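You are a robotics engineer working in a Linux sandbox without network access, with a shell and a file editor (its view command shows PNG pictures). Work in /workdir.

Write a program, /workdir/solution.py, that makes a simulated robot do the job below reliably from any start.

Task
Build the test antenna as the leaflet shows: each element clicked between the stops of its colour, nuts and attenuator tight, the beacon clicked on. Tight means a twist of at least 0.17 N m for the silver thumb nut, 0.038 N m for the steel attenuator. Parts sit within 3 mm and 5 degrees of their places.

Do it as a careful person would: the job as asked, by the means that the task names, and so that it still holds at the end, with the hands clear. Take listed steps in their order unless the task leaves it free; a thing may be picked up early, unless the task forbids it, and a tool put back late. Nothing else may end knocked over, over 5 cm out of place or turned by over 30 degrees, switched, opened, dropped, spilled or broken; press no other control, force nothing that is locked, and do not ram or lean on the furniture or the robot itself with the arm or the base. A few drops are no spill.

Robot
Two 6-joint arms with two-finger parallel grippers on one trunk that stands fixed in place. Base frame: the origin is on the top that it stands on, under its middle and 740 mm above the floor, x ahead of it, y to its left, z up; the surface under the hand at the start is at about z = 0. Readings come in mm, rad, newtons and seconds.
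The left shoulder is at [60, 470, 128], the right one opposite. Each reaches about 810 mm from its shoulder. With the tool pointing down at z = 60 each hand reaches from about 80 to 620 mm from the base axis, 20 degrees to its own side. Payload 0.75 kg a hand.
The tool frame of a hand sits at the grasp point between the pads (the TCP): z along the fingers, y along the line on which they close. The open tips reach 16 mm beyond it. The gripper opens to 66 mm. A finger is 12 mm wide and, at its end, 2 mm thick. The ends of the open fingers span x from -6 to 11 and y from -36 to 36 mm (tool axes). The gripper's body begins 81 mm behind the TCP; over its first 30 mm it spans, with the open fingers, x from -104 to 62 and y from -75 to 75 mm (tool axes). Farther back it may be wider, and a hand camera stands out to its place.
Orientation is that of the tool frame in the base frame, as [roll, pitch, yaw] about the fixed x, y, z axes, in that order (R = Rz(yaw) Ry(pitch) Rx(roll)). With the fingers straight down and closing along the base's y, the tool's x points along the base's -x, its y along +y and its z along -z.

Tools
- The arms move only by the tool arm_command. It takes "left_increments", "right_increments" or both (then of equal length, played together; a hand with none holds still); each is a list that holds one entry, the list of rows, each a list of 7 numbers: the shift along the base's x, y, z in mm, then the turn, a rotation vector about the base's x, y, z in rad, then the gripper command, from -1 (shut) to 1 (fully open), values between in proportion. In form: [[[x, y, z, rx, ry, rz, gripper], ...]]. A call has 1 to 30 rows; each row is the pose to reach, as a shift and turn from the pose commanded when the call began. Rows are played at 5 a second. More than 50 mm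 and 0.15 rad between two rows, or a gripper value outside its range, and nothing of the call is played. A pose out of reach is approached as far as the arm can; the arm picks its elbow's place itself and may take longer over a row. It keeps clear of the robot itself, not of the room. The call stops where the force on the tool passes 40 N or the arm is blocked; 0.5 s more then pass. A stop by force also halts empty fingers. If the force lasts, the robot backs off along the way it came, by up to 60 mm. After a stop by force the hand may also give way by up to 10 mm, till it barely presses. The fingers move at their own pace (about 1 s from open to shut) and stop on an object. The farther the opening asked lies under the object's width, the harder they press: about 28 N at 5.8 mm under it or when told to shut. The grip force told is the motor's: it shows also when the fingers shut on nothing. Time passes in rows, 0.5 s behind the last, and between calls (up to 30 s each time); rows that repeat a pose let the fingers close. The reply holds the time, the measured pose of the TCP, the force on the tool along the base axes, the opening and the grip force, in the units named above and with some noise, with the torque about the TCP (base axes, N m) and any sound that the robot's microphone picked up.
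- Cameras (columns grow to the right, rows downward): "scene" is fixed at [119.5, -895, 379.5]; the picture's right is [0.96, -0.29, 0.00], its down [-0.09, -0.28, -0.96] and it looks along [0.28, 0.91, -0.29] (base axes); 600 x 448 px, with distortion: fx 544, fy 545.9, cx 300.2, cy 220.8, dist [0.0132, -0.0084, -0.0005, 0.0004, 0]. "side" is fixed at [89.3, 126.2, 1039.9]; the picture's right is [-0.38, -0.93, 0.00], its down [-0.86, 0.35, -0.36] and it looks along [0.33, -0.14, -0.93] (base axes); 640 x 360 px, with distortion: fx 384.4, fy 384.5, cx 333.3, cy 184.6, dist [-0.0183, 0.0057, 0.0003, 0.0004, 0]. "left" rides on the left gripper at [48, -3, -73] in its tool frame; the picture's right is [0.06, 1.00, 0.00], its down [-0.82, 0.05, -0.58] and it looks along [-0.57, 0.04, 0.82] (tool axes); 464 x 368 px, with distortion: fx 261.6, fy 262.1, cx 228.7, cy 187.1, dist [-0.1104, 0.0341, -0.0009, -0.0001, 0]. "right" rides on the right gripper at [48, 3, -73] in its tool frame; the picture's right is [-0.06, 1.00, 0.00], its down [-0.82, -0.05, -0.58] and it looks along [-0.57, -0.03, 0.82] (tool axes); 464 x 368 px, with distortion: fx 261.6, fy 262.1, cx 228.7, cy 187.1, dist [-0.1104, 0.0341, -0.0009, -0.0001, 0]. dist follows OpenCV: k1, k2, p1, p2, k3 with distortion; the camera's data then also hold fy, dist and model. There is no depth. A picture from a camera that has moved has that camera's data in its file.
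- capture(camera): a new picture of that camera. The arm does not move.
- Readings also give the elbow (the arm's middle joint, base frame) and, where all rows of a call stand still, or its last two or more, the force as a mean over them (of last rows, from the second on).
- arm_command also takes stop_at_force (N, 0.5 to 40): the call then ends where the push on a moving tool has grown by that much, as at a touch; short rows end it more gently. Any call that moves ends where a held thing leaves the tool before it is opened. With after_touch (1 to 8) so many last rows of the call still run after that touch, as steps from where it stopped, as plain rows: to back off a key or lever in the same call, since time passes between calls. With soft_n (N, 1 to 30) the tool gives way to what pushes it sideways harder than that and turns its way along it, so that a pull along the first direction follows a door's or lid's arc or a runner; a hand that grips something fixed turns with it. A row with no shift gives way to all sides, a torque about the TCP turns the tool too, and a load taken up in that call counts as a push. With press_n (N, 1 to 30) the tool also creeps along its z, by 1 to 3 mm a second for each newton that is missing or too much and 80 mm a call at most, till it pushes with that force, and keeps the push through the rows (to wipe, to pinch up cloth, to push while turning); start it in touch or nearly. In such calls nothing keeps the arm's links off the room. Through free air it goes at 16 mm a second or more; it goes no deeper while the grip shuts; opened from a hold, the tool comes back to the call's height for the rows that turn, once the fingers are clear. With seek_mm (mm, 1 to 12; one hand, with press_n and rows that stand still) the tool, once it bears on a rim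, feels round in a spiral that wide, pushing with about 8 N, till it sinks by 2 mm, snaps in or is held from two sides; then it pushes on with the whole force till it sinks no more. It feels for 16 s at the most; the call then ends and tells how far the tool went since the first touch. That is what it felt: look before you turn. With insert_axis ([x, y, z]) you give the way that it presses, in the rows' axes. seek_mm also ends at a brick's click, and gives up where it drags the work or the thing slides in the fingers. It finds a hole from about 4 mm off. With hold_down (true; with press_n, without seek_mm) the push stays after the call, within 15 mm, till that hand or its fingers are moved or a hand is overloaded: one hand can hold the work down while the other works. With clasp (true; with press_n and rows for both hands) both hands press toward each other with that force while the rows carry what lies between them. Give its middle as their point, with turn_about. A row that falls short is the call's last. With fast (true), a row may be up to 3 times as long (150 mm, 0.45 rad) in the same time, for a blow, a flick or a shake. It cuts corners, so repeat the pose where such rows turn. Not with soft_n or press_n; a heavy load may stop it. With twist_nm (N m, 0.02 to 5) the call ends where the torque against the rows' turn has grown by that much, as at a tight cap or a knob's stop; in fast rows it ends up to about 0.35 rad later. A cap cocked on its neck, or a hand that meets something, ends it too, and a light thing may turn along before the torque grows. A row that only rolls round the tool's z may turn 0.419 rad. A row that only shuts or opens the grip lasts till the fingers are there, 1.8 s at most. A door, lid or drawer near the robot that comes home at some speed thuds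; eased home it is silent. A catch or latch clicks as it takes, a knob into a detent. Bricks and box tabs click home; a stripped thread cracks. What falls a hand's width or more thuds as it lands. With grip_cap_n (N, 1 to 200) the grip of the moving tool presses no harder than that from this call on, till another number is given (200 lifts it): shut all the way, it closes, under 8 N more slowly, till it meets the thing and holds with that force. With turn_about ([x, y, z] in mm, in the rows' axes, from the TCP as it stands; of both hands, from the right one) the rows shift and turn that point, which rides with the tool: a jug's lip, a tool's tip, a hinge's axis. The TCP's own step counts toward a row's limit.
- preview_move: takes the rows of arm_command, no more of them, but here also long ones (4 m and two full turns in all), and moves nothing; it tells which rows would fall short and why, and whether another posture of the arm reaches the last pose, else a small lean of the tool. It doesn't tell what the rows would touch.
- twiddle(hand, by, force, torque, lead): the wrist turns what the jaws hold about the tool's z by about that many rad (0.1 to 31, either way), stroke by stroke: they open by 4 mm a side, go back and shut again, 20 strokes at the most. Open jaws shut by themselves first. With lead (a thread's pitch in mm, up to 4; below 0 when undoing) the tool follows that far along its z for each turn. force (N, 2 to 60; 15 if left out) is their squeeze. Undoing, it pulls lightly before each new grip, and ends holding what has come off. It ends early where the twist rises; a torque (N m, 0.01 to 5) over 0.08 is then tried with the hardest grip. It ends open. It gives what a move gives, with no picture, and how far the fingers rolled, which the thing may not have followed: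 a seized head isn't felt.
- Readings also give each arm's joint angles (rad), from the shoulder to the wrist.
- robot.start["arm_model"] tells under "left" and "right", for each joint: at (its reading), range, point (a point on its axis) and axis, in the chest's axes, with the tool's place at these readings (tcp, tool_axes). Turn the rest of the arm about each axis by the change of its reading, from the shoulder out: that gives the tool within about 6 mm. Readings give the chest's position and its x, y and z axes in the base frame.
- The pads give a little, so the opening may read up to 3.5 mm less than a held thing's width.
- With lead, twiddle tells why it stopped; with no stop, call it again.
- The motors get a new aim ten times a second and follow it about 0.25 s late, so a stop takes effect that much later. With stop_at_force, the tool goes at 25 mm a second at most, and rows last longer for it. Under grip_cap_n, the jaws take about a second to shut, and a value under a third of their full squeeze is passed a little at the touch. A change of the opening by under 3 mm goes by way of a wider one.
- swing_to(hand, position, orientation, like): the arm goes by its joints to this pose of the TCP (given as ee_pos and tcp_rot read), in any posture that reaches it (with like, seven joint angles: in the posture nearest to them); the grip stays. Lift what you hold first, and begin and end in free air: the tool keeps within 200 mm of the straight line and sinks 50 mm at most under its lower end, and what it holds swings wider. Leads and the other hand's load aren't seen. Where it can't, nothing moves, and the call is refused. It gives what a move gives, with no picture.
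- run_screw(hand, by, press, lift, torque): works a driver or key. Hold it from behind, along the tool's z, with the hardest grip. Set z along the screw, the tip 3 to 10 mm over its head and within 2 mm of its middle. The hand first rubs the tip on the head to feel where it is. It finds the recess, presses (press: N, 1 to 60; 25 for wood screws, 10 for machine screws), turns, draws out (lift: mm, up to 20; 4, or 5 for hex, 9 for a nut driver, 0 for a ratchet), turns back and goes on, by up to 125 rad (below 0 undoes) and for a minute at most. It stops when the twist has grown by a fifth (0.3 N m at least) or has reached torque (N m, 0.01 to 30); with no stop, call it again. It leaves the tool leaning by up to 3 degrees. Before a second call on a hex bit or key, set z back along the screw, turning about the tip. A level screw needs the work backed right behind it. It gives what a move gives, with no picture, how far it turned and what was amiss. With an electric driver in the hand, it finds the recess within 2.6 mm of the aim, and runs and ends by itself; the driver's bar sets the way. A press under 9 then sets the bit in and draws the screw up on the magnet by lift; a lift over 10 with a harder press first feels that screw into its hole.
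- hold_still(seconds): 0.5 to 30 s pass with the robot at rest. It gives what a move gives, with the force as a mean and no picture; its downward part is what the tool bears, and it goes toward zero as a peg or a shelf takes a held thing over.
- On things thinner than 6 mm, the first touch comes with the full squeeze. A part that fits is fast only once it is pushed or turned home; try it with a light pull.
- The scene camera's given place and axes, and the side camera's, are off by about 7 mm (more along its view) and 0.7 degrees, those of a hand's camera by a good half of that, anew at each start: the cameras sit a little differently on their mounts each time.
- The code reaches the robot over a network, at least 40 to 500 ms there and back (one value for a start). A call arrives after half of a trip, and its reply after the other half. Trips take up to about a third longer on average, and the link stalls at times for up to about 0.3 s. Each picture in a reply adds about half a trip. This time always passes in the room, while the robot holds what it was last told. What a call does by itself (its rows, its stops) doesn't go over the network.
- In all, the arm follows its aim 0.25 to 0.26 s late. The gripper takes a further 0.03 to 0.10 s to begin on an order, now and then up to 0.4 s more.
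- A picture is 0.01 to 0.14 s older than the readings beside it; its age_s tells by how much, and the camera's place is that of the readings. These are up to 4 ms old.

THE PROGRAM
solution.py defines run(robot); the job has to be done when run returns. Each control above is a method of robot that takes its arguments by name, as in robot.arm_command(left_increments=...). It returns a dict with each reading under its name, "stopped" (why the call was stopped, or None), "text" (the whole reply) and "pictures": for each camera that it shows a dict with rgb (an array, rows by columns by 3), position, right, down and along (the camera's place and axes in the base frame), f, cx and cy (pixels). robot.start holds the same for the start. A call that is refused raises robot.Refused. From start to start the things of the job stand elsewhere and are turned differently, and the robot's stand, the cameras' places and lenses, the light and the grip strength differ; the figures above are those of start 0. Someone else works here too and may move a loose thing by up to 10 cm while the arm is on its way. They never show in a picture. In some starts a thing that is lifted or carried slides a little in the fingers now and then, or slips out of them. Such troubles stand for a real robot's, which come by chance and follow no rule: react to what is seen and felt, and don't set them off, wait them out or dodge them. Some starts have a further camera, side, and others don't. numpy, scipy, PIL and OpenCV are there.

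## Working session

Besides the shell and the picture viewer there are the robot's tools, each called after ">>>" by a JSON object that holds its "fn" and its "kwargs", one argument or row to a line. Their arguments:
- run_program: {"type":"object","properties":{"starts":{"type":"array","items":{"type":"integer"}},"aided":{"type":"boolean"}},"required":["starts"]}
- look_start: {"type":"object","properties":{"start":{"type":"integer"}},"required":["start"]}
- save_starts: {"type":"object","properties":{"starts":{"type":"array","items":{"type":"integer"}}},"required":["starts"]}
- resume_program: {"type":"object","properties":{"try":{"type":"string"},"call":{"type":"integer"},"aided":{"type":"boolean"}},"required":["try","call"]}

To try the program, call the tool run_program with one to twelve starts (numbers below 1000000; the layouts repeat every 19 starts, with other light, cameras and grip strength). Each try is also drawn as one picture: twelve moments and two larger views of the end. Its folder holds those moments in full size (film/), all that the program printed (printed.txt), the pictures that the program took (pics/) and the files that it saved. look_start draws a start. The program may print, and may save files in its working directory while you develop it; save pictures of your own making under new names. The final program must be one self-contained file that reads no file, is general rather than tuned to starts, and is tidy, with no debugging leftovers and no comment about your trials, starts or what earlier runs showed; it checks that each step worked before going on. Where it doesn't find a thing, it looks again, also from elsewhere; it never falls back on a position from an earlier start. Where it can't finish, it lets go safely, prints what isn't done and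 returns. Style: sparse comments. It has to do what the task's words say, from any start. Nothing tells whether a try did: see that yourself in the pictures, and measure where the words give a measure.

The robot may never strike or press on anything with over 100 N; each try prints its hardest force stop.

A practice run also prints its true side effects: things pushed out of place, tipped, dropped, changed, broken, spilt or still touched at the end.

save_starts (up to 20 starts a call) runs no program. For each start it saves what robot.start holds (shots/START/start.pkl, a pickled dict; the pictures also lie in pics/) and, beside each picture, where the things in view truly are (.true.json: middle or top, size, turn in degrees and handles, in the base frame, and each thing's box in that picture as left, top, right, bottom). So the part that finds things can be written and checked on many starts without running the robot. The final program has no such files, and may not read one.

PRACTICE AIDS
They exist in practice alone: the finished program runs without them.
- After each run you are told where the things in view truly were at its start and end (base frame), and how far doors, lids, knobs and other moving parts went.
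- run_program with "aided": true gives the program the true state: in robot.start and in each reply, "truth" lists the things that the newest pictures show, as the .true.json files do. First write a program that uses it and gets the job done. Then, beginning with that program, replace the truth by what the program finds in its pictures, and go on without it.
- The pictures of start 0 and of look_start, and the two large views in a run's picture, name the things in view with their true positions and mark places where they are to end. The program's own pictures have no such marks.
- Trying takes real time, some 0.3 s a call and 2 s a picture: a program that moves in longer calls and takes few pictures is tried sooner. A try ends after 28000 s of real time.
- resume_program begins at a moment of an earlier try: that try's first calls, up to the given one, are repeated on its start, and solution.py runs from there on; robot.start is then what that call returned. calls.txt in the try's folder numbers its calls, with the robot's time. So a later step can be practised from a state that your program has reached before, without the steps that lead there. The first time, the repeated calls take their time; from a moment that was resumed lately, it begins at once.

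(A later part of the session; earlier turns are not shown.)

```bash
cd /workdir && cat src/70_skills.py
```

```text
# ---------------------------------------------------------------- handling parts

# Per screwed part: the grip and twist that run it down, and those that tighten it.
TWISTS = {"nut": (6, 0.1, 200, 0.24), "attenuator": (6, 0.04, 14, 0.065)}
FULL_GRIP = 200


def rooted(T, mm, deg, about):
    """A pose's covariance in its own axes, given along the bench's axes and about a point."""
    return spread(np.array(mm), np.array(deg), inv(T) @ pose(about))


class Worker:
    def __init__(self, scene):
        self.scene = scene

    def sight(self, arm, part, mm):
        """Checks with the hand's camera that a loose part is where it was, and corrects its pose."""
        view, tilted = self.scene.look(arm), part.T[2, 2] < 0.999
        cov = rooted(part.T, (mm, mm, 0.3), (0.3 + tilted, 0.3 + tilted, mm * (tilted or part.kind not in ROUND) + 0.1),
                     part.middle())
        T, _, score = fit([view], part.shape, part.T, cov, (3 * mm + 3, 5, 3))
        score *= np.sqrt(complexion([view], part.shape, T))
        note("sight", view, part.shape, T, part.T, score)
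        if score < 0.45 or norm(at(T, part.shape.middle) - part.middle()) > 3 * mm:
            part.lose()
            raise Trouble(f"the {part.name} is no longer where it was")
        part.T = T

    def inspect_hold(self, arm):
        """Measures how the part sits in the fingers, where it may have slid."""
        view, shape = self.scene.look(arm), arm.held.shape
        T0, pads = view.tool @ arm.hold, inv(arm.hold) @ pose(TIP - 5 * EZ)
        T, _, score = fit([view], shape, T0, spread(np.array([1.5, 0.6, 0.7]), np.array([1, 2, 0.6]), pads), (8, 4, 3))
        for slide, swing in itertools.product((0, 3, 6), (0, -10, 10)):
            start = shifted(turned(T0, rot(view.tool[:3, 1] * swing * DEG), at(T0, pads[:3, 3])), -slide * EZ)
            slid, _, other = fit([view], shape, T0, spread(np.array([2, 0.6, 4]), np.array([1, 8, 0.6]), pads), (9, 4, 3), start)
            if other - 0.1 > score:
                T, score = slid, other - 0.1
        note("hold", view, shape, T, T0, score)
        if score < 0.35:
            raise Trouble(f"the {arm.held.name} doesn't sit right in the fingers")
        arm.hold = inv(view.tool) @ T
        view.screens.append((shape, T))
        return view

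    def seize(self, part, stand, tool):
        arm, grasp = stand.arm, stand.grasp
        arm.line(backed(tool, 2), pace=6)
        arm.settle(backed(tool, 0.7), mm=(0.8, 0.8, 1.3), deg=(1.5, 1.5, 1.5))
        if norm(at(arm.tool(), TIP) - at(tool, TIP)) > 4.5:
            part.lose()
            raise Trouble(f"something is in the way of the fingers at the {part.name}")
        self.shut(arm, part, grasp, FULL_GRIP)
        note("grip", arm, tool)
        miss = at(inv(arm.tool()) @ tool, TIP) - TIP
        arm.held, arm.grasp, arm.hold = part, grasp, shifted(inv(grasp.tool), miss * [0.7, 0, 1])

    def shut(self, arm, part, grasp, force):
        arm.grip(0, grip_cap_n=force)
        if not -4.5 < arm.gap - grasp.width < 1.5:
            part.lose()
            raise Trouble(f"the fingers didn't shut on the {part.name} as they should")

    def take(self, part, pick):
        arm, relative = pick.arm, inv(part.T) @ pick.tool
        self.scene.fly(arm, backed(pick.tool, STANDOFF), pick.opening)
        self.sight(arm, part, 3)
        arm.line(backed(part.T @ relative, 16))
        self.sight(arm, part, 1.5)
        self.seize(part, pick, part.T @ relative)
        arm.line(shifted(part.T @ relative, LIFT * EZ), pace=7)

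    def release(self, arm, opening):
        arm.held.T = arm.tool() @ arm.hold
        arm.held = None
        arm.grip(opening)

    def set_down(self, place):
        arm = place.arm
        part, goal = arm.held, place.tool @ inv(place.grasp.tool)
        self.scene.fly(arm, shifted(place.tool, LIFT * EZ))
        self.inspect_hold(arm)
        tool = goal @ inv(arm.hold)
        arm.line(shifted(tool, 5 * EZ), pace=7)
        arm.line(shifted(tool, -0.5 * EZ), pace=3, touching=True)
        note("down", arm, tool)
        self.release(arm, place.opening)
        arm.line(backed(tool, STANDOFF), pace=10)
        part.T = goal
        self.sight(arm, part, 3)

    def aim(self, arm, goal):
        """The tool pose that seats the held part, from one picture of the part and of its place."""
        part, view = arm.held, self.inspect_hold(arm)
        if part.bearer:
            shape, T0, cov = part.bearer.shape, part.bearer.T, ((1, 1, 0.4), 0.1)
        elif part.kind == "boom":
            shape, T0, cov = BENCH, HERE, (1, 0.3)
        else:
            shape, T0, cov = STUD, pose((*part.seat[:2, 3], STUD_TOP)), ((0.8, 0.8, 0.3), 0.01)
        view.screens = [solid for solid in view.screens if solid[0] not in (shape, BENCH)]
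        T, _, score = fit([view], shape, T0, rooted(T0, *cov, goal[:3, 3] + part.lead * EZ), (6, 3, 3))
        note("aim", view, shape, T, T0, score)
        if score < 0.35 and part.bearer:
            part.bearer.lose()
            raise Trouble(f"the {part.bearer.name} is not in its place")
        return (T @ inv(T0) if score > 0.35 else HERE) @ goal @ inv(arm.hold)

    def lower(self, arm, seat, height, pace=3.0):
        """Lowers the tool to a height over its seat. Gives how far above that it stays."""
        arm.line(shifted(seat, height * EZ), pace=pace, touching=True)
        note("lower %.0f" % height, arm, seat)
        return (arm.tool() - seat)[2, 3] - height

    def stir(self, arm, seat, height, radius):
        """Feels for the way in, round a small circle, pressing lightly."""
        swing = radius / STUD_Y * (arm.held.kind == "boom")
        circle = [turned(shifted(seat, [radius * np.cos(a), radius * np.sin(a), height]),
                         rot(swing * np.sin(2.5 * a) * EZ), seat[:3, 3]) for a in np.arange(10) * np.pi / 4]
        arm.play([arm.joints(T) for T in circle + [shifted(seat, height * EZ)]], touching=True)
        note("stir %.0f" % height, arm, seat)
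        return (arm.tool() - seat)[2, 3] - height

    def slide_on(self, arm, seat, above):
        first = min(arm.held.lead - 7, above - 2)
        for height in np.linspace(first, -0.5, int(first / 18) + 2):
            short = self.lower(arm, seat, height, 3 if height == first else 6)
            if short > 3 and all(self.stir(arm, seat, height + max(short - 4, 0), r) > 3 for r in (1.5, 2.5)):
                return False
        return (arm.tool() - seat)[2, 3] < 3

    def click_on(self, arm, seat, above):
        arm.heard = ""
        for height in (min(above, 4), 0, -2, -4, -6, -8):
            short = self.lower(arm, seat, height)
            if "snap" not in arm.heard and short + height > 2.5 and short > 2.5:
                short = self.stir(arm, seat, height, 1.5)
            if "snap" in arm.heard:
                self.lower(arm, seat, min(height, -1.5))
                return True
            if short + height > 5 and short > 3:
                break
        return False

    def screw_on(self, arm, seat, above):
        part, grasp = arm.held, arm.grasp
        height = min(part.lead - 5, above - 1.5)
        if self.lower(arm, seat, height, 2) > 3.6 and all(self.stir(arm, seat, height, r) > 3.6 for r in (1.2, 2.2)):
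            return False
        light, snug, hard, tight = TWISTS[part.kind]
        wound, axis, left = WOUND * arm.side, (seat @ arm.hold)[:3, 3], (arm.tool() - seat)[2, 3]
        turns = np.arange(0, min(WOUND + arm.q[5] * arm.side, 4.5), 0.14)
        arm.heard = ""
        arm.play([arm.joints(shifted(turned(seat, rot(-a * EZ), axis), (left - 1 - a / 6) * EZ)) for a in turns],
                 touching=True, twist_nm=tight)
        note("first", arm, seat)
        left = min((arm.tool() - seat)[2, 3], part.lead - 3)
        self.release(arm, grasp.width + 10)

        def stroke(start, force, twist, pace, pad):
            arm.roll(start)
            q = arm.joints(pose(axis + (grasp.tool[2, 3] + max(left, 0)) * EZ, DOWN))
            tool = arm.tool(q + ROLL * (start - q[5])) @ pose(-pad * EX)
            arm.settle(tool, 12 * EZ, mm=(0.7, 0.7, 1.2), deg=(1, 1, 5), tries=4)
            self.shut(arm, part, grasp, force)
            stop = arm.roll(-start, pace, twist_nm=twist)
            note("stroke %.1f %s" % (left, bool(stop)), arm, tool)
            arm.grip(grasp.width + 10)
            if "pop" in arm.heard:
                part.lose()
                raise Trouble("an element came off the boom")
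            return "torque" in (stop or "")

        for _ in range(16):
            if (stroke(wound, light, snug, 0.42, 0) or left < -2) and stroke(wound / 5, hard, tight, 0.05, 1.5):
                return True
            left -= 0.85
        part.lose()
        raise Trouble(f"the {part.name} doesn't get tight")

    def fasten(self, place, seat):
        """Slides, clicks or screws the held part home and draws back; if it doesn't go, with the part."""
        arm, part = place.arm, place.arm.held
        how = self.screw_on if part.kind in SCREWS else self.click_on if part.bearer else self.slide_on
        fastened = how(arm, seat, (arm.tool() - seat)[2, 3])
        if fastened and arm.held:
            self.release(arm, place.opening)
        elif fastened:
            arm.roll(arm.joints(seat)[5], opening=place.opening)
        clear = shifted(seat, (part.lead + 4) * EZ)
        arm.play(arm.straight(arm.tool(), clear, 10) + arm.straight(clear, hover(part, place.tool), 10))
        if fastened:
            part.T, part.mounted = part.goal(), True
            self.confirm([self.scene.look(arm)], part)
        return fastened

    def mount(self, place):
        arm = place.arm
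        part, goal = arm.held, place.tool @ inv(place.grasp.tool)
        self.scene.fly(arm, hover(part, place.tool))
        for _ in range(4):
            seat = self.aim(arm, goal)
            arm.line(shifted(seat, (part.lead + 5) * EZ), pace=7)
            arm.settle(shifted(seat, (part.lead + 3.5) * EZ), arm.hold[:3, 3], (0.5, 0.5, 2),
                       (0.3, 1, 0.15) if part.kind == "boom" else (1, 1, 1))
            note("over", arm, seat)
            if self.fasten(place, seat):
                return
        raise Trouble(f"the {part.name} doesn't go on")

    def finish(self, part, place):
        """Takes hold of a part that already sits on its place, and fastens it."""
        arm = place.arm
        self.scene.fly(arm, hover(part, place.tool), place.opening)
        self.sight(arm, part, 1.5)
        tool = shifted(place.tool, (part.T - part.goal())[:3, 3])
        seat = shifted(tool, (place.tool - tool)[2, 3] * EZ)
        arm.line(shifted(seat, (part.lead + 5) * EZ), pace=10)
        self.seize(part, place, tool)
        if not self.fasten(place, seat):
            self.mount(place)

    def confirm(self, views, part):
        for view in views:
            view.screens = [solid for solid in self.scene.screens(view.arm) if solid[1] is not part.T]
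        goal = part.goal()
        T, _, score = fit(views, part.shape, goal, rooted(goal, (1, 1, 1), (1, 1, 1), goal[:3, 3]), (9, 5, 3))
        note("confirm", views[0], part.shape, T, goal, score)
        if score < 0.4:
            part.lose()
            raise Trouble(f"the {part.name} is not in its place")
```

```bash
cd /workdir && cat src/80_job.py src/90_run.py; cat bd.sh; cat ex/dbg.py; cat ex/quiet.py; cat ex/x1.py; cat lg.py
```

```text
# ---------------------------------------------------------------- the job


class Job:
    def __init__(self, robot):
        self.scene = Scene(robot)
        self.parts, self.planner, self.worker = self.scene.parts, Planner(self.scene), Worker(self.scene)

    def search(self, views, region, kinds):
        return Search(views, np.clip(region, *REGION), self.scene.solids(self.scene.arms[0])[1:-1]).find(kinds)

    def lost(self):
        return [part for part in self.parts if part.T is None]

    def survey(self, region, distance, views=()):
        """Looks a region over for the parts whose places aren't known, and closer at what is in doubt."""
        scene = self.scene
        new = scene.scan(scene.spots(np.clip(region, *REGION)), distance, views)
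        for arm in scene.arms * bool(views):
            arm.calibrate([view for view in new if view.arm is arm], (6, 4, 3))
        views = [*views, *new]
        for view in views:
            view.arm.pose_view(view)
        for part in self.parts:
            if part.T is not None and not part.mounted and np.all(np.clip(part.middle()[:2], *region) == part.middle()[:2]):
                near = nearest_views(views, part.shape, part.T)
                if near and refine(near, part.kind, part.T)[0] < DOUBTFUL:
                    part.lose()
        found = self.search(views, region, [part.kind for part in self.lost()])
        for kind, score, T in sorted(found, key=lambda thing: -thing[1]):
            shape = SHAPES[kind]
            if kind == "boom":
                score, T = refine(scene.scan(at(T, box(range(-180, 181, 60), 8, (15,))), 220, most=4), kind, T)
            elif score < 0.72 or T[2, 2] < 0.999:
                middle = at(T, shape.middle)
                close = scene.scan(middle + box(18, 18, (0, 14)), 170, most=3) + nearest_views(views, shape, T)
                _, score, T = (self.search(close, middle[:2] + [[-28], [28]], [kind]) + [(kind, 0, T)])[0]
            note("found %s %.2f" % (kind, score), T)
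            if score > 0.5:
                next(part for part in self.lost() if part.kind == kind).T = T

    def look_in_place(self, part):
        goal, shape = part.goal(), part.shape
        views = self.scene.scan(at(goal, shape.middle) + box(16, 16, (5, part.lead + 10)), 170, most=3)
        for height in np.arange(0, (part.lead + 3) * bool(views), 3):
            start = shifted(goal, height * EZ)
            T, _, score = fit(views, shape, start, spread(2, 3), (8, 4, 3))
            yield score * np.sqrt(complexion(views, shape, T)), T

    def seek(self, part):
        if part.last_seen is not None and norm((part.last_seen - part.goal()[:3, 3])[:2]) < 30:
            score, T = max(self.look_in_place(part), key=lambda option: option[0], default=(0, None))
            note("in place %.2f" % score, T)
            part.T = T if score > 0.5 else None
        if part.T is None and part.last_seen is not None:
            self.survey(part.last_seen[:2] + [[-125], [125]], 220)
        for distance in (280, 220):
            if part.T is None:
                self.survey(REGION, distance)
        if part.T is None:
            raise Trouble(f"the {part.name} is nowhere to be seen")

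    def carry(self, part, route):
        note("carry %s %s" % (part.kind, route.mounts), route)
        self.worker.take(part, route.pick)
        (self.worker.mount if route.mounts else self.worker.set_down)(route.place)

    def move_aside(self, part):
        route = self.planner.relay(part, list(self.planner.picks(part)))
        if route.pick:
            self.carry(part, route)
        return bool(route.pick)

    def hemmed_in(self, part):
        """Whether the antenna will be in the way of taking a part up when its turn comes."""
        if part.mounted or part.T is None or np.any(abs(part.middle()[:2] - [BASE_X, 0]) > [110, 260]):
            return False
        now, then = [cheapest(itertools.islice(self.planner.picks(part, more), 12), NO_STANCE).cost
                     for more in ([], self.planner.antenna(part))]
        return then > now + 2

    def advance(self, part):
        """Takes one step toward having a part mounted."""
        if part.T is None:
            return self.seek(part)
        place = cheapest(self.planner.mounts(part), None) if part.started() else NO_STANCE
        if place.arm:
            return self.worker.finish(part, place)
        if part.kind == "boom":
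            for other in filter(self.hemmed_in, self.parts[self.parts.index(part) + 1:]):
                self.move_aside(other)
        route = self.planner.route(part, self.planner.picks(part))
        if route.pick:
            return self.carry(part, route)
        loose = [other for other in self.parts if other.T is not None and not other.mounted and other is not part]
        for other in sorted(loose, key=lambda p: apart(p.shape, p.T, part.shape, part.T)):
            if apart(other.shape, other.T, part.shape, part.T) < FAR and self.move_aside(other):
                return None
        part.lose()
        raise Trouble(f"no hand can take the {part.name}")

    def recover(self):
        """Sets down what a hand still holds, and draws the hand back."""
        for arm in self.scene.arms:
            part = arm.held
            if part and arm.gap > 6:
                try:
                    self.scene.rise(arm)
                    part.T = arm.tool() @ arm.hold
                    route = self.planner.relay(part, [Stance(0, arm, arm.grasp, None, None)])
                    if route.place:
                        self.worker.set_down(route.place)
                except Trouble as trouble:
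                    print("Trouble:", trouble)
            if arm.held:
                self.worker.release(arm, arm.grasp.width + 12)
                part.lose()
            elif not arm.opening:
                arm.grip(max(arm.gap + 10, 30))
            if not arm.parked:
                self.scene.rise(arm)

    def undone(self):
        return [part for part in self.parts if not part.mounted]

    def begin(self):
        """Finds the bench and the parts. Of two like parts, the one further left is for the left stud."""
        self.survey(REGION, 280, self.scene.calibrate())
        if self.lost():
            self.survey(REGION, 230)
        for a, b in zip(self.parts, self.parts[1:]):
            if a.kind == b.kind and b.T is not None and a.T is not None and a.T[1, 3] < b.T[1, 3]:
                a.T, b.T = b.T, a.T

    def build(self):
        self.begin()
        steps = dict.fromkeys(self.parts, 0)
        while self.undone() and max(steps.values()) < 12:
            part = self.undone()[0]
            steps[part] += 1
            try:
                self.advance(part)
            except Trouble as trouble:
                print("Trouble:", trouble)
                self.recover()

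    def leave(self):
        for arm in self.scene.arms:
            if not arm.parked:
                self.scene.park(arm)


def run(robot):
    job = Job(robot)
    for stage in (job.build, job.leave):
        try:
            stage()
        except Trouble as trouble:
            print("Trouble:", trouble)
    print("Not done: " + ", ".join(part.name for part in job.undone()) if job.undone() else "The antenna is built.")
#!/bin/bash
cd /workdir; (cat src/*.py; echo "RESUME='$1'"; cat ex/dbg.py; cat ex/quiet.py) > solution.py; python3 -c "import solution"
# ---- development harness
import pickle, time, traceback, os, sys
np.set_printoptions(precision=1, suppress=True, linewidth=200)
class Rec:
    def __init__(s, robot): s.robot=robot; s.start=robot.start; s.Refused=robot.Refused; s.n=0; s.t=0; s.log=[]
    def __getstate__(s): return {'n':s.n,'t':s.t}
    def __setstate__(s,d): s.__dict__.update(d)
    def __getattr__(s,name):
        if name.startswith('__') or name=='robot': raise AttributeError(name)
        def call(**kw):
            r=getattr(s.robot,name)(**kw); s.n+=1; s.t=r.get('time_s',s.t)
            s.log.append((name,kw,{k:v for k,v in r.items() if k!='pictures'}))
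            if r.get('heard') and 'snap' not in str(r['heard']): print('   HEARD',s.n,r['heard'])
            if r.get('stopped') and 'torque' not in r['stopped']: print('   STOP',s.n,r['stopped'])
            return r
        return call
def _draw(v,items,sc=1.5):
    im=cv2.resize(v.raw[...,::-1].copy(),None,fx=sc,fy=sc,interpolation=cv2.INTER_CUBIC)
    for sh,T in items:
        i,rim,uv,n,ln=v.outline(sh,T)
        for u,r in zip(uv,rim): cv2.circle(im,tuple((((u+.5)*sc-.5)*8).round().astype(int)),6,(255,0,255) if r else (255,255,0),-1,cv2.LINE_AA,3)
    return im
def _f(v): return ','.join('%.1f'%x for x in v)
def checkpoint():
    S=JOB.scene
    if any(A.held for A in S.arms): return
    pickle.dump(dict(n=REC.n,arms=[{k:v for k,v in A.__dict__.items() if k not in ('robot','lens','reply','held','grasp')} for A in S.arms],
        lens=[{k:v for k,v in A.lens.__dict__.items() if k in ('focal','middle','dist','free','gap')} for A in S.arms],parts=[(p.T,p.last_seen,p.mounted) for p in S.parts]),open('ck%d.pkl'%REC.n,'wb'))
def note(tag,*a):
    if not a: print(REC.n,tag)
    elif isinstance(a[0],View):
        v,sh,T,T0,sc=a; d=at(T,sh.middle)-at(T0,sh.middle); r=rotvec(T@inv(T0))/DEG
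        if tag=='hold': d=d@v.tool[:3,:3]; r=r@v.tool[:3,:3]
        print(' ',REC.n,tag,'%.2f'%sc,_f(d),'r',_f(r))
        cv2.imwrite('d%04d_%s.jpg'%(REC.n,tag),_draw(v,[(sh,T)]))
    elif isinstance(a[0],Arm):
        A,T=a; print(' ',REC.n,tag[:28],_f(at(A.tool(),15*EZ)-at(T,15*EZ)),'F',','.join('%.0f'%x for x in A.force),'M%.2f'%(np.array(A.reply[A.name+'_moment'])@A.tool()[:3,2]),'q%.2f'%A.q[5],'g',A.gap,A.heard)
    elif isinstance(a[0],Route):
        r=a[0]; checkpoint(); print(REC.n,'t%.0f'%REC.t,tag,r.pick.arm.name,'p%d'%r.pick.grasp.pitch,'c%.1f/%.1f'%(r.pick.cost,r.place.cost),'o%.0f'%(r.pick.opening-r.pick.grasp.width),at(r.pick.tool,TIP).round(),at(r.place.tool,TIP).round())
    else: print(' ',REC.n,tag,a[0][:3,3].round(),'T%.0f'%angle(a[0][:3,2],EZ))
    sys.stdout.flush()
def restore(f):
    d=pickle.load(open(f,'rb')); J=Job.__new__(Job); S=J.scene=Scene.__new__(Scene); S.parts=J.parts=leaflet(); S.rng=np.random.default_rng(0); S.arms=[]
    for a,l in zip(d['arms'],d['lens']):
        A=Arm.__new__(Arm); A.__dict__.update(a); A.robot=REC; A.held=A.grasp=None; A.lens=View.__new__(View); A.lens.__dict__.update(l); A.lens.arm=A; S.arms.append(A)
    for p,s in zip(S.parts,d['parts']): p.T,p.last_seen,p.mounted=s
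    J.planner,J.worker=Planner(S),Worker(S); REC.n=d['n']; J.begin=lambda:None
    return J
_run,_Job=run,Job
def run(robot):
    global REC,Job
    REC=Rec(robot); t=time.process_time(); t0=time.time()
    def Job(r):
        global JOB,Job
        Job=_Job; JOB=restore(RESUME) if RESUME else Job(r); return JOB
    try: _run(REC)
    except Exception: print(traceback.format_exc())
    pickle.dump(REC.log,open('log.pkl','wb')); print('END real %.0f calls'%(time.time()-t0),REC.n,'t%.0f'%REC.t,'cpu %.0f'%(time.process_time()-t))
import builtins
def print(*a,**k):
    s=' '.join(str(x) for x in a); open('trace.txt','a').write(s+'\n')
    if s.startswith(('Tr','Not','The','END')): builtins.print(s[-700:])
def _run(R):
    J=Job(R); S=J.scene; W=J.worker; A=S.arms[0]; R.n=629; A.read(R.start); A.restart(); A.command=A.chain(A.q)[2]; A.opening=23.6; A.parked=False
    P=S.parts[-2]; D=P.bearer; axis=P.goal()[:3,3]+[-.2,-.2,1]; P.T=None
    def tr():
        v=S.look(A); t=[(x['name'][:5],x['centre'],x['yaw'],x['tilt']) for x in R.log[-1][2]['truth'] if 'atten' in x['name'] or 'dipole' in x['name']]
        T,_,sc=fit([v],P.shape,pose(axis+2*EZ),spread(np.array([.4,.4,3]),1),(8,4,3)); print('   att',T[:3,3]-axis,'%.2f'%sc,t)
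    def go(q5,off,z=2.5,yaw=None):
        A.heard=''
        if yaw is not None: q5=A.joints(pose(axis+28*EZ,rz(yaw)@DOWN))[5]
        A.roll(q5); q=A.joints(pose(axis+(25.9+z)*EZ,DOWN)); T=A.tool(q+ROLL*(q5-q[5])); n=R.n
        A.settle(T@pose(off*EY),12*EZ,mm=(.6,.6,2),deg=(1,1,5),tries=6); return T
    tr()
    for cap in (2,3):
        T=go(2.8,0); A.grip(0,grip_cap_n=cap); note('shut%d %.1f'%(cap,A.reply['left_grasp_force']),A,T); A.roll(-2.8); note('turned %.1f'%A.reply['left_grasp_force'],A,T); A.grip(23.6); tr()
    for yaw in (90,0):
        for cap in (2,3,4,5,6,8,10,14):
            T=go(0,2.5,1,yaw); note('off',A,T); A.grip(0,grip_cap_n=cap); A.grip(0); note('yaw%d cap%d %.1f'%(yaw,cap,A.reply['left_grasp_force']),A,T); h=A.heard; A.grip(23.6)
            if 'pop' in h: break
        tr(); T=go(0,0,1,yaw); A.grip(0,grip_cap_n=14)
        for z in (-1.5,-3,-4.5,-6):
            W.lower(A,T,z)
            if 'snap' in A.heard: break
        A.grip(23.6); tr()
import pickle,sys,glob,numpy as np
np.set_printoptions(precision=1,suppress=True)
L=pickle.load(open(glob.glob(f'/workdir/runs/{sys.argv[1]}*/log.pkl')[0],'rb')); n0=int(sys.argv[4]) if len(sys.argv)>4 else 0; A='left'
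for i,(n,k,r) in enumerate(L):
    if n=='arm_command': A='left' if 'left_increments' in k else 'right'
    if not int(sys.argv[2])<=i+1+n0<=int(sys.argv[3]): continue
    if n=='capture': print(i+1+n0,'pic'); continue
    rows=np.array(k[A+'_increments'][0]) if n=='arm_command' else np.zeros((1,7))
    ex={a:str(v)[:70] for a,v in r.items() if a not in('text','truth','time_s','chest position','chest axes') and not a.startswith(('left_','right_','stopped in')) and 'allow a turn' not in a and v}
    print(i+1+n0,'%.1f'%r['time_s'],A[0],len(rows),rows[-1,:3],'%.0f°'%np.degrees(np.linalg.norm(rows[-1,3:6])),'|',*r[A+'_ee_pos'],'F',*[round(x) for x in r[A+'_contact_force']],'M',r[A+'_moment'][2],'g',r[A+'_finger_gap'],r[A+'_grasp_force'],[a[:50]+v for a,v in ex.items()] or '')
```

```bash
cd /workdir && cat src/10_geom.py src/25_kit.py src/47_parts.py src/50_scene.py src/60_plan.py
```

```text
"""Builds the test antenna: posts, bushes, boom, nuts, elements, attenuator and beacon."""
import copy
import itertools
from collections import namedtuple

import cv2
import numpy as np
from scipy.spatial import ConvexHull
from scipy.spatial.transform import Rotation

cv2.setNumThreads(1)

# ---------------------------------------------------------------- geometry (mm, poses are 4 x 4)

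EX, EY, EZ = np.eye(3)
DEG = np.pi / 180
DOWN = np.diag([-1.0, 1.0, -1.0])
norm = np.linalg.norm


def unit(v):
    v = np.asarray(v, float)
    return v / (norm(v, axis=-1, keepdims=True) + 1e-12)


def skew(v):
    return np.array([[0, -v[2], v[1]], [v[2], 0, -v[0]], [-v[1], v[0], 0]])


def rot(v):
    return cv2.Rodrigues(np.array(v, float))[0]


def rotvec(R):
    return Rotation.from_matrix(R[:3, :3]).as_rotvec()


def rx(deg):
    return rot(EX * deg * DEG)


def ry(deg):
    return rot(EY * deg * DEG)


def rz(deg):
    return rot(EZ * deg * DEG)


def angle(a, b):
    return np.arccos(np.clip(unit(a) @ unit(b), -1, 1)) / DEG


def onto(a, b):
    return rot(unit(np.cross(a, b)) * angle(a, b) * DEG)


def pose(p=(0, 0, 0), R=np.eye(3)):
    T = np.eye(4)
    T[:3, :3], T[:3, 3] = R, p
    return T


def inv(T):
    return pose(-T[:3, 3] @ T[:3, :3], T[:3, :3].T)


def at(T, P):
    return np.asarray(P, float) @ T[:3, :3].T + T[:3, 3]


def shifted(T, v):
    return pose(T[:3, 3] + v, T[:3, :3])


def turned(T, R, about):
    return pose(about + R @ (T[:3, 3] - about), R @ T[:3, :3])


def step(x):
    return pose(x[:3], rot(x[3:]))


def unstep(T):
    return np.r_[T[:3, 3], rotvec(T)]


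def adjoint(T):
    A = np.zeros((6, 6))
    A[:3, :3] = A[3:, 3:] = T[:3, :3]
    A[:3, 3:] = skew(T[:3, 3]) @ T[:3, :3]
    return A


def spread(mm, deg, frame=np.eye(4)):
    return adjoint(frame) @ np.diag(np.r_[np.ones(3) * mm, np.ones(3) * deg * DEG] ** 2) @ adjoint(frame).T


# ---------------------------------------------------------------- the kit, in the bench's frame

# Per material: range of log brightness, log(R/G), log(B/G), spread along and across that hue.
COLOURS = {
    "table": (-0.5, 0.3, 0.01, -0.03, 0.05, 0.05), "board": (-0.7, -0.15, -0.16, -0.1, 0.05, 0.04),
    "mat": (-0.7, -0.15, -0.43, -0.15, 0.1, 0.05), "dark": (-1.9, -0.6, 0.0, 0.01, 0.06, 0.05),
    "paper": (-0.1, 0.6, 0.02, -0.04, 0.04, 0.04), "hole": (-2.8, -0.5, 0.01, 0.0, 0.2, 0.2),
    "metal": (-0.8, 0.6, -0.04, -0.02, 0.1, 0.05), "steel": (-0.85, 0.6, -0.02, -0.11, 0.08, 0.08),
    "gold": (-0.9, 0.5, 0.13, -0.6, 0.22, 0.07), "copper": (-0.8, 0.5, 0.35, -0.38, 0.22, 0.1),
    "black": (-2.6, -0.85, -0.1, -0.06, 0.17, 0.07), "white": (-0.6, 0.6, 0.0, -0.04, 0.05, 0.06),
    "cream": (-0.75, 0.6, -0.01, -0.06, 0.07, 0.06), "brown": (-1.5, -0.2, 0.33, -0.28, 0.13, 0.08),
    "red": (-1.0, 0.5, 0.95, -0.1, 0.3, 0.1), "orange": (-0.75, 0.5, 0.5, -0.75, 0.27, 0.12),
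    "yellow": (-0.6, 0.6, 0.12, -1.1, 0.38, 0.08), "green": (-1.0, 0.3, -0.78, -0.57, 0.3, 0.07),
    "blue": (-1.0, 0.4, -0.53, 0.5, 0.23, 0.11), "purple": (-1.2, 0.3, 0.39, 0.62, 0.23, 0.1),
    "teal": (-1.2, 0.1, -0.7, 0.0, 0.22, 0.06),
}
MATERIALS = list(COLOURS)
PALETTE = np.array(list(COLOURS.values()), "f4")

# Per element: the middle of its stops along the boom, and its length.
ELEMENTS = {"white": (-102.2, 62), "black": (-138.2, 68), "brown": (-64, 55), "red": (-30, 54), "orange": (4, 53),
            "yellow": (38, 52), "green": (72, 51), "blue": (106, 50), "purple": (140.1, 49)}
BASE_X, BASE_TOP, STUD_Y, STUD_TOP, BOARD_TOP = 365.6, 21.5, 176.2, 103.8, 8.0
LEG, BOOM_SIDE, SIDE_WALL = 9.6, 15.0, 710.0


def bench():
    arrow = (BASE_TOP - 1, BASE_TOP + 0.2)
    S = [(slab(130, 380, (0, BOARD_TOP), 10) + [355, 0, 0], "board"),
         (slab(150, 243.7, (0, 0.3), 10) + [140.5, 98.5, 0], "mat"),
         (slab(27.8, 191.8, (BOARD_TOP, BASE_TOP), 4) + [BASE_X, 0, 0], "dark"),
         (box(4.4, (-72, 0.1), arrow) + [357.3, 0, 0], "yellow"),
         (np.r_[box(13.2, (-72,), arrow), box((0,), (-98,), arrow)] + [357.3, 0, 0], "yellow"),
         (box((0, 2), 203.1, (0, 330)) @ ry(30).T + [526.1, 0, 8.5], "paper")]
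    for s in (-1, 1):
        stud = [BASE_X, s * STUD_Y, 0]
        S += [(box(112.7, 7, (BOARD_TOP, 17.4)) + [361.1, s * 320.3, 0], "dark"),
              (box(16.8, 3.7, (BOARD_TOP, 15)) + [273, s * 120.1, 0], "dark"),
              (drum(2.9, BASE_TOP, 90.5, 12) + stud, "steel"),
              (lathe((2.9, 90.5), (2.9, STUD_TOP - 2), (1.4, STUD_TOP), n=12) + stud, "metal")]
        S += [(drum(2.5, BOARD_TOP, 15, 12) + [x, s * y, 0], "dark")
              for x, y in ((295, 236), (360, 236), (425, 236), (450, 60))]
        for t in (-1, 1):
            S += [(box((t * 27.8, t * 34.5), (s * 178, s * 198.5), (BOARD_TOP, 12.5)) + [BASE_X, 0, 0], "dark"),
                  (box((t * 14, t * 34.5), (s * 191.8, s * 198.5), (BOARD_TOP, 12.5)) + [BASE_X, 0, 0], "dark")]
    return Shape(S, 7)


def saddle(half, colour):
    legs = [np.r_[box(half, (s * 7.7, s * 11.3), (4, LEG)), box(half, (s * 10, s * 11.3), (0,))] for s in (-1, 1)]
    return [(solid, colour) for solid in [box(half, 11.3, (LEG, 16.6))] + legs]


def parts():
    S = {colour: saddle(6.8, colour) + [(box(6.8, 6.8, (16.6, 32)), colour),
                                        (drum(1.3, -n / 2, n / 2, 12) @ rx(90).T + [0, 0, 14.3], "metal")]
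         for colour, (_, n) in ELEMENTS.items()}
    S["white"] = saddle(10.9, "white") + [
        (box(10.9, 10, (16.6, 30)), "white"), (drum(4.6, 30, 32.6, 12), "gold"), (drum(2.9, 32.6, 39, 12), "gold"),
        (np.r_[box(1, 27, (15.5, 23.5)), box(1, 31, (19.5,))], "copper")]
    S["post"] = [(drum(9.9, 0, 46), "black"), (drum(3.4, -0.1, 46.1, 12), "hole")]
    S["bush"] = [(drum(12, 0, 12, 28), "cream"), (drum(3.4, -0.1, 12.1, 12), "hole")]
    S["nut"] = [(drum(12.3, 3.7, 14, 28), "metal"), (drum(7, 0, 3.7, 12), "metal"), (drum(3.2, -0.1, 14.1, 12), "hole")]
    S["attenuator"] = [(drum(6.8, 0, 25.7), "steel"), (drum(6.9, 13.5, 20.9), "red"), (drum(2.7, 25.7, 34, 12), "gold")]
    S["beacon"] = [(drum(10.7, 10, 35.1), "teal"), (drum(6.2, 0, 10), "gold")]
    S["boom"] = [(box(190, 7.5, (0, BOOM_SIDE)), "metal")]
    for s in (-1, 1):
        S["boom"] += [(drum(3.7, -0.1, BOOM_SIDE + 0.1, 12) + [s * STUD_Y, 0, 0], "hole")]
        S["boom"] += [(box(1.3, 7.5, (BOOM_SIDE, 18.2)) + [x + s * (13 if colour == "white" else 9), 0, 0], colour)
                      for colour, (x, _) in ELEMENTS.items()]
    return {kind: Shape(solids, 3 if kind == "boom" else 1.5) for kind, solids in S.items()}


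def finger(s, *depths):
    return np.concatenate([box((-1.4 - 0.358 * d, 8.63 + 0.206 * d), (s * 0.099 * d, s * (1.43 + 0.42 * d)), (15.9 - d,))
                           for d in depths])


BENCH, SHAPES = bench(), parts()
STUD = Shape([(drum(2.9, -30, -13.3, 12), "steel"), (lathe((2.9, -13.3), (2.9, -2), (1.4, 0), n=12), "metal")], 1)
TABLE = Shape([(box((-47, 760), 720, (-30, 0)), "table")], 100)
# The tray, the bin and its heap, the leaflet's prop, the wall.
FURNITURE = Shape([(v, "dark") for v in (
    np.r_[box((208, 608), (398, 670), (0, 52)), box((230, 590), (430, 640), (76,))],
    box((208, 736), (-720, -391), (0, 80)),
    np.r_[box((250, 700), (-680, -425), (80,)), box((300, 660), (-600, -500), (185,))],
    np.r_[box((535, 745), 205, (0,)), box((695,), 205, (290,))], box((747, 760), 720, (0, 600)))], 12)
MAST = Shape([(drum(44, 0, 45, 12), "dark"), (drum(42, 45, 85, 12), "dark"),
              (np.r_[lathe((19, 80), n=8), lathe((19, 600), n=8) - 120 * EX], "dark")], 12)
STAND = Shape([(drum(113, 0, 22, 12), "black"), (drum(66, 22, 300, 12), "black")], 12)

TIP = np.array([3.6, 0, 15.9])
FINGERS = {s: Shape([(finger(s, 0, 50), "black")]) for s in (-1, 1)}
JAW = Shape([(np.r_[finger(1, 0, 56), box((-28, 29), (7, 29), (-74, -56))], "black")], 4)
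JAW_SLICES = [finger(1, d, d + 15) for d in range(0, 90, 15)] + [box((0, 26), (5, 26), (-70, -44))]
# The fingers' rail, the camera, the bracket opposite, the wrist.
PALM = Shape([(v, "black") for v in (
    box((-38, 30), 78, (-101, -72)), box((30, 63), 14, (-91, -71)),
    np.r_[box((-118, -38), 34, (-136, -112)), box((-112, -96), 34, (-93,))], drum(38, -225, -101, 8))], 10)


def hand(T, opening):
    return [(JAW, T @ pose((0, s * opening / 2, 0), np.diag([1, s, 1]))) for s in (-1, 1)] + [(PALM, T)]


# ---------------------------------------------------------------- the leaflet's steps, and ways to hold each part

SCREWS, REVERSIBLE = ("nut", "attenuator"), ("post", "bush")
# Per kind, where to hold it: direction, height of the fingertips, width, and the steepest grasp that can mount it.
SIDES = {"post": [(0, 33, 19.8, 35), (0, 18, 19.8, -1)], "bush": [(0, 3, 24, 35)], "nut": [(0, 4, 24.6, 0)],
         "boom": [(0, 2, 15, 24), (180, 2, 15, 24)], "attenuator": [(0, 10, 13.6, 0)], "beacon": [(0, 19, 21.4, 35)],
         "white": [(90, 18, 21.8, 35), (0, 25, 20, -1), (0, -3, 22.6, -1), (0, 4, 22.6, -1)]}
ELEMENT_SIDES = [(90, 18.5, 13.6, 35), (0, 19.5, 13.6, -1), (0, 23, 13.6, -1), (0, -3, 22.6, -1), (0, 2, 22.6, -1)]
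Grasp = namedtuple("Grasp", "tool width pitch mounts risk")


def grasps(kind):
    shape = SHAPES[kind]
    pitches = (12, 24, 35, 45, 55, 72, 90) + (() if kind in REVERSIBLE else (110, 125, 135, 145, 165))
    for pitch in [0] + [s * p for p in pitches for s in (1, -1)]:
        for yaw, height, width, steepest in SIDES.get(kind, ELEMENT_SIDES):
            for depth in [width / 7] if kind in ROUND else [1.2, -2.6] if abs(pitch) in (72, 90, 110) else [1.2]:
                R = rz(yaw) @ ry(-pitch) @ DOWN
                tip = (height + 5 * abs(np.sin(pitch * DEG))) * EZ + R[:, 2] * [depth, depth, 0]
                tool = pose(tip - R @ (TIP * [0.2, 1, 1] if kind in SCREWS and not pitch else TIP), R)
                pads = at(tool, box((0, 4, 8), (width / 2 - 0.5,), (15, 13, 10, 7)))
                clear = min(apart(*piece, shape, HERE) for piece in hand(tool, width + 5)) > 1.3
                if clear and np.sum(shape.distance(pads) < 0) > (1 if kind in ROUND else 3):
                    risk = min(abs(pitch), 45) / 30 + 3 * (depth < 0)
                    yield Grasp(tool, width, abs(pitch), abs(pitch) <= steepest, risk)


class Part:
    """seat is its place on the part that bears it, and lead the way from where they first meet to that place."""

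    def __init__(self, kind, bearer, seat, lead):
        self.kind, self.shape, self.bearer, self.seat, self.lead = kind, SHAPES[kind], bearer, seat, lead
        self.name = kind + " element" * (kind in ELEMENTS)
        self.T, self.last_seen, self.mounted = None, None, False
        self.grasps = list(grasps(kind))

    def goal(self):
        if self.bearer is None:
            return self.seat
        return (self.bearer.T if self.bearer.mounted else self.bearer.goal()) @ self.seat

    def middle(self):
        return at(self.T, self.shape.middle)

    def started(self):
        """Whether it sits on its place, be it not yet home."""
        off = at(inv(self.goal()), self.T[:3, 3])
        return norm(off[:2]) < 3 and -3 < off[2] < self.lead + 2 and self.T[2, 2] > 0.99

    def lose(self):
        self.last_seen, self.T, self.mounted = self.middle(), None, False

    def twins(self, T):
        """The poses that look and serve the same as T."""
        yaws = range(0, 360, 15 if self.kind in ROUND else 360 if self.kind == "boom" else 180)
        flips = (0, 180) if self.kind in REVERSIBLE else (0,)
        return [T @ turned(HERE, rx(flip) @ rz(yaw), self.shape.middle) for flip in flips for yaw in yaws]


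def leaflet():
    def pair(kind, z):
        return [Part(kind, None, pose((BASE_X, s * STUD_Y, z)), STUD_TOP - z) for s in (1, -1)]

    boom = Part("boom", None, pose((BASE_X, 0, 79.5), rz(-90)), STUD_TOP - 79.5)
    elements = [Part(colour, boom, pose((x, 0, BOOM_SIDE - LEG)), LEG) for colour, (x, _) in ELEMENTS.items()]
    attenuator = Part("attenuator", elements[0], pose(32.6 * EZ), 6.4)
    return [*pair("post", BASE_TOP), *pair("bush", 67.5), boom, *pair("nut", 94.5), *elements, attenuator,
            Part("beacon", attenuator, pose(27 * EZ), 7)]


# ---------------------------------------------------------------- the scene: room to move, places to look from


def gaps(pieces, solids):
    return np.array([apart(*piece, *solid) - 3 * (piece[0] is PALM) for piece in pieces for solid in solids])


def room(pieces, solids):
    return gaps(pieces, solids).min()


def pointing(x, y, z, yaw, pitch):
    return pose((x, y, z), rz(yaw) @ ry(-pitch) @ DOWN)


class Scene:
    def __init__(self, robot):
        self.arms = [Arm(robot, "left"), Arm(robot, "right")]
        self.parts = leaflet()
        self.rng = np.random.default_rng(0)

    def solids(self, arm, *without):
        found = [(BENCH, HERE), (FURNITURE, HERE), (MAST, arm.foot)]
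        for each in self.arms:
            found += [(STAND, each.foot @ pose(each.shoulder * [1, 1, 0]))]
            found += hand(each.tool(), each.gap) if each is not arm and each.parked else []
        return found + [(p.shape, p.T) for p in self.parts if p.T is not None and p not in (arm.held, *without)] + [
            (TABLE, HERE)]

    def load(self, arm, T, opening):
        return hand(T, opening) + ([(arm.held.shape, T @ arm.hold)] if arm.held else [])

    # ---- travel

    def detours(self, arm, goal):
        def raised(T, z, x=np.inf):
            return pose((min(T[0, 3], x), T[1, 3], max(T[2, 3], z)), T[:3, :3])

        start = arm.tool()
        yield []
        for z in (90, 125, 160, 195, 240):
            yield [raised(start, z), raised(goal, z)]
        for z in (125, 170, 220):
            yield [raised(start, z), raised(start, z, 440), raised(goal, z, 440), raised(goal, z)]
        for _ in range(40):
            a, b = [T @ pose(-self.rng.uniform(0, 60) * EZ) for T in (start, goal)]
            p = at(arm.foot, self.rng.uniform([230, 0, 130], [420, 250, 250]) * [1, arm.side, 1])
            yield [a, raised(a, p[2]), pose(p, a[:3, :3]), pose(p, b[:3, :3]), raised(b, p[2]), b]

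    def fly(self, arm, goal, opening=None):
        """Takes the hand to a pose through free air."""
        for other in self.arms:
            if other is not arm and not other.parked:
                self.park(other)
        solids, width = self.solids(arm), arm.gap if arm.held else max(arm.gap, opening or 0)

        def room_at(T):
            return room(self.load(arm, T, width), solids)

        ends = [(T[:3, 3], room_at(T) - 1) for T in (arm.tool(), goal)]
        least, best = min(3, *(free for _, free in ends)), (15, None)
        for detour in self.detours(arm, goal):
            stops = [arm.q] + [np.clip(arm.joints(T), arm.lowest, HIGHEST) for T in detour + [goal]]
            legs = [(a, b) for a, b in zip(stops, stops[1:]) if abs(a - b).max() > 0.002]
            short = 0
            for T in (arm.tool(q) for leg in legs for q in arm.between(*leg, 18)):
                free = room_at(T)
                wanted = min(18, *(end + 0.15 * norm(T[:3, 3] - p) for p, end in ends))
                short = max(short, wanted - free if free > least else np.inf)
                if short > best[0] - 1:
                    break
            else:
                best = (short, legs)
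            if best[0] < 2:
                break
        if best[1] is None:
            raise Trouble("no free way for the hand")
        arm.parked, path = False, []
        for a, b in best[1]:
            rows = arm.between(a, b, 30 if arm.held else 42)
            path += rows[:-1] + [b + (a - b) * 0.2 / len(rows), b]
        arm.play(path, opening)

    def rise(self, arm):
        """Lifts the hand, and what it holds, clear of what is round it."""
        start, solids, path = arm.tool(), self.solids(arm), []
        way = EZ if arm.held else -start[:3, 2]
        for mm in range(5, 120, 5):
            T = shifted(start, mm * way)
            if arm.reaches(T):
                path.append(arm.joints(T))
            if not arm.reaches(T) or mm > 25 and room(self.load(arm, T, arm.gap), solids) > 6:
                break
        arm.play(path, touching=True)

    def rest_pose(self, arm):
        return arm.foot @ pointing(360, 390 * arm.side, 225, -20 * arm.side, 0)

    def park(self, arm):
        self.fly(arm, self.rest_pose(arm), None if arm.held else OPEN)
        arm.parked = True

    # ---- looking

    def look(self, arm):
        view = arm.look()
        view.arm, view.screens = arm, self.screens(arm)
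        return view

    def screens(self, arm):
        return self.solids(arm, *(part for part in self.parts if not part.mounted))[:-1]

    def calibrate(self):
        views = []
        for arm in self.arms:
            arm.play(arm.between(arm.q, arm.q - 0.3 * np.eye(6)[0]), touching=True)
        for arm, other in (self.arms, self.arms[::-1]):
            other.play(other.between(other.q, other.joints(self.rest_pose(other))))
            other.parked, arm.parked, own = True, False, []
            for x, y, z, yaw, pitch in ((330, 300, 230, 0, -20), (310, 110, 230, 0, -10), (330, 60, 170, 60, 0),
                                        (380, 130, 170, -60, 10), (170, 90, 230, 0, -20)):
                arm.play(arm.between(arm.q, arm.joints(pointing(x, arm.side * y, z, arm.side * yaw, pitch))))
                own.append(self.look(arm))
            for view in own:
                view.screens = []
            arm.locate(own)
            arm.lens = own[0]
            views += own
        for view in views:
            view.screens = self.screens(view.arm)
        return views

    def outlooks(self, arm, points, distance):
        """Poses at random from which the camera has one of the points clear of the fingers."""
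        solids = self.solids(arm)
        for lean in np.linspace(18, 60, 900):
            yaw, pitch, roll, ahead, aside, far = self.rng.uniform(-1, 1, 6) * [180, lean, lean, 6, lean / 3, 0.15]
            R, ray = rz(yaw) @ ry(pitch) @ rx(roll) @ DOWN, (ry(ahead - 18) @ rx(aside))[:, 2]
            T = pose(self.rng.choice(points) - R @ (arm.mount[:3, 3] + distance * (1 + far) * ray), R)
            if T[2, 3] > 85 and arm.reaches(T) and room(hand(T, OPEN), solids) > 18:
                view = copy.copy(arm.lens)
                view.tool, view.T, view.q = T, T @ arm.mount, arm.joints(T)
                view.screens = self.screens(arm)
                yield view

    def scan(self, points, distance, known=(), times=2, most=16):
        """Takes pictures until each point has been seen from about that distance and from so many sides."""
        def sight(view):
            rays = view.T[:3, 3] - points
            worth = np.clip(5 - 3 * norm(rays, axis=1) / distance, 0, 1) * np.clip(5 * unit(rays)[:, 2] - 2.4, 0, 1)
            return view, unit(rays), worth * view.sees(points)

        def take(_, rays, worth):
            nonlocal lack
            lack = np.maximum(lack - worth, 0)
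            for _, others, value in options:
                value *= 1 - worth * np.clip(1.5 - norm(others - rays, axis=1) / 0.25, 0, 1)

        def merit(option):
            view, _, worth = option
            effort = abs(view.q - view.arm.q).max() + 3 * view.arm.parked
            return np.minimum(worth, lack) @ (1 + lack) * (1 - 0.04 * effort)

        options = [sight(view) for arm in self.arms
                   for view in itertools.islice(self.outlooks(arm, points, distance), 50 + len(points) // 5)]
        lack, chosen, views = np.full(len(points), float(times)), [], []
        for view in known:
            take(*sight(view))
        while options and len(chosen) < most:
            option = options.pop(int(np.argmax([merit(o) for o in options])))
            if np.minimum(option[2], lack).sum() < min(6, 0.3 * len(points)):
                break
            take(*option)
            chosen.append(option[0])
        while chosen:
            view = min(chosen, key=lambda v: (v.arm.parked, abs(v.q - v.arm.q).max()))
            chosen.remove(view)
            self.fly(view.arm, view.tool, OPEN)
            views.append(self.look(view.arm))
        return views

    def spots(self, region, pitch=30):
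        P = grid(region, pitch, 8).reshape(-1, 3)
        fixed = self.solids(self.arms[0], *self.parts)
        return P[np.all([shape.distance(at(inv(T), P)) > 3 for shape, T in fixed], axis=0)]


# ---------------------------------------------------------------- planning grasps

STANDOFF, LIFT, STEEPEST = 36.0, 20.0, 56 * DEG
WOUND = 2.8
ASKEW = [rz(yaw) @ rx(roll) for yaw in (-22, 0, 22) for roll in (-12, 0, 12) if yaw or roll]
Stance = namedtuple("Stance", "cost arm grasp tool opening")
Route = namedtuple("Route", "cost pick place mounts")
NO_STANCE, NO_ROUTE = Stance(np.inf, *[None] * 4), Route(np.inf, None, None, False)


def cheapest(options, default):
    return min(options, key=lambda option: option.cost, default=default)


def backed(T, mm):
    return T @ pose(-mm * EZ)


def hover(part, T):
    """From a tool pose that seats a part: where the camera sees both the part and its place."""
    return shifted(T, (part.lead + 14) * EZ - 20 * (part.kind != "boom") * unit(T[:3, 0] * [1, 1, 0]))


def stance(arm, part, grasp, T, solids, mounting=False):
    """The best way for an arm to have a part at T in this grasp."""
    def strain(way):
        q = np.array([arm.joints(X) for X in way])
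        margin = np.minimum(q - arm.lowest, HIGHEST - q).min(0)
        unwound = abs(q[0, 5] - WOUND * arm.side) * (mounting and part.kind in SCREWS)
        return 3 * np.exp(-margin / 0.07).sum() + 3 * (1 + way[0][2, 2]) + unwound if margin.min() > 0.01 else np.inf

    tools = [X for X in (twin @ grasp.tool for twin in part.twins(T)) if -X[2, 2] > np.cos(STEEPEST)]
    ways = [[X, shifted(X, (part.lead + 4) * EZ), hover(part, X)] if mounting else
            [X, backed(X, 15), backed(X, STANDOFF), shifted(X, LIFT * EZ)] for X in tools if arm.reaches(X)]
    best = NO_STANCE
    for cost, way in sorted(((strain(way), way) for way in ways), key=lambda option: option[0]):
        for spare, risk in ((18, 0), (12, 0.4), (7, 1.5)):
            crowding = 0
            for X, weight in zip([shifted(way[0], 5 * EZ)] + way, [5, 0.5, 5, 5, 5]):
                if cost + risk + crowding > best.cost - 0.7 or cost + crowding == np.inf:
                    break
                free = gaps(hand(X, grasp.width + spare), solids)
                crowding = max(crowding, weight * np.exp(-free / 3).sum() if free.min() > 1.2 else np.inf)
            else:
                best = cheapest([best, Stance(cost + risk + crowding, arm, grasp, way[0], grasp.width + spare)], None)
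    return best


class Planner:
    def __init__(self, scene):
        self.scene = scene

    def antenna(self, part):
        """What will stand on the base by the time that a part is due."""
        earlier = self.scene.parts[:self.scene.parts.index(part)]
        return [(other.shape, other.goal()) for other in earlier if not other.mounted]

    def picks(self, part, more=()):
        """Ways to take a part up. Where none is roomy, the fingers may also come askew and swivel it as they shut."""
        solids, least = {arm: self.scene.solids(arm, part) + list(more) for arm in self.scene.arms}, np.inf
        if min(room([(part.shape, shifted(part.T, LIFT * EZ))], others) for others in solids.values()) < 0:
            return
        for grasp, arm in itertools.product(part.grasps, solids):
            pick = stance(arm, part, grasp, part.T, solids[arm])
            least = min(least, pick.cost + grasp.risk)
            if pick.arm:
                yield pick._replace(cost=pick.cost + grasp.risk)
        for grasp, arm, R in itertools.product(part.grasps * bool(least > 9), solids, ASKEW):
            askew = grasp._replace(tool=grasp.tool @ turned(HERE, R, TIP), width=grasp.width + 2)
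            pick = stance(arm, part, askew, part.T, solids[arm] + [(part.shape, part.T)])
            if pick.arm:
                yield pick._replace(cost=pick.cost + grasp.risk, grasp=grasp)

    def mount(self, arm, part, grasp):
        if not grasp.mounts:
            return NO_STANCE
        place = stance(arm, part, grasp, part.goal(), self.scene.solids(arm, part) + self.antenna(part), True)
        return place._replace(cost=place.cost + (grasp.pitch / 22) ** 2)

    def mounts(self, part):
        return [cheapest((self.mount(arm, part, grasp) for grasp in part.grasps), None) for arm in self.scene.arms]

    def free_places(self, part, attitude):
        scene = self.scene
        solids = scene.solids(scene.arms[0], part)[1:-1] + self.antenna(part)
        for x, y, yaw in scene.rng.uniform([120, -290, 0], [480, 290, 360], (1500, 3)):
            R = rz(yaw) @ attitude
            T = rested(part.shape, pose([x, y, 0] - R @ part.shape.middle, R))
            ground = floor(at(T, part.shape.hull)[:, None] + box(8, 8, (0,)))
            if np.ptp(ground) < 1 and apart(part.shape, shifted(T, 9 * EZ), BENCH, HERE) > 8:
                if room([(part.shape, T)], solids) > 16:
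                    yield T

    def relay(self, part, picks):
        """A place to set the part down: upright and ready for the arm that can mount it, or else nearer to that."""
        scene, best = self.scene, NO_ROUTE
        now = {arm: scene.solids(arm, part) for arm in scene.arms}
        mounts = self.mounts(part)
        for attitude in [ry(0), ry(90)] + [ry(180)] * bool(part.T[2, 2] < -0.3) + [part.T[:3, :3]]:
            turns = [Stance(8, arm, grasp, None, None) for arm in scene.arms for grasp in part.grasps
                     if grasp.pitch == (45 if attitude[2, 2] > -0.3 else 135)]
            twins = part.twins(pose(R=attitude))
            apt = [pick for pick in sorted(picks, key=lambda option: option.cost)
                   if any(-(twin @ pick.grasp.tool)[2, 2] > np.cos(STEEPEST) for twin in twins)]
            for T in itertools.islice(self.free_places(part, attitude), (40 if part.kind in ROUND else 150) * bool(apt)):
                onward = min([25] + [s.cost + stance(s.arm, part, s.grasp, T, now[s.arm] + self.antenna(part)).cost
                                     for s in (mounts if T[2, 2] > 0.7 else turns) if s.arm])
                onward += 3 + norm((T - part.T)[:2, 3]) / 400
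                for pick in apt[:8]:
                    if pick.cost + onward < best.cost:
                        place = stance(pick.arm, part, pick.grasp, T, now[pick.arm])
                        best = cheapest([best, Route(pick.cost + place.cost + onward, pick, place, False)], None)
            if best.pick:
                break
        return best

    def route(self, part, picks):
        best, tried = NO_ROUTE, []
        for pick in picks:
            place = self.mount(pick.arm, part, pick.grasp)
            best = cheapest([best, Route(pick.cost + place.cost, pick, place, True)], None)
            if best.cost < min(6, (pick.grasp.pitch / 18) ** 2):
                return best
            tried.append(pick)
        return cheapest([best, self.relay(part, tried)], None)
```

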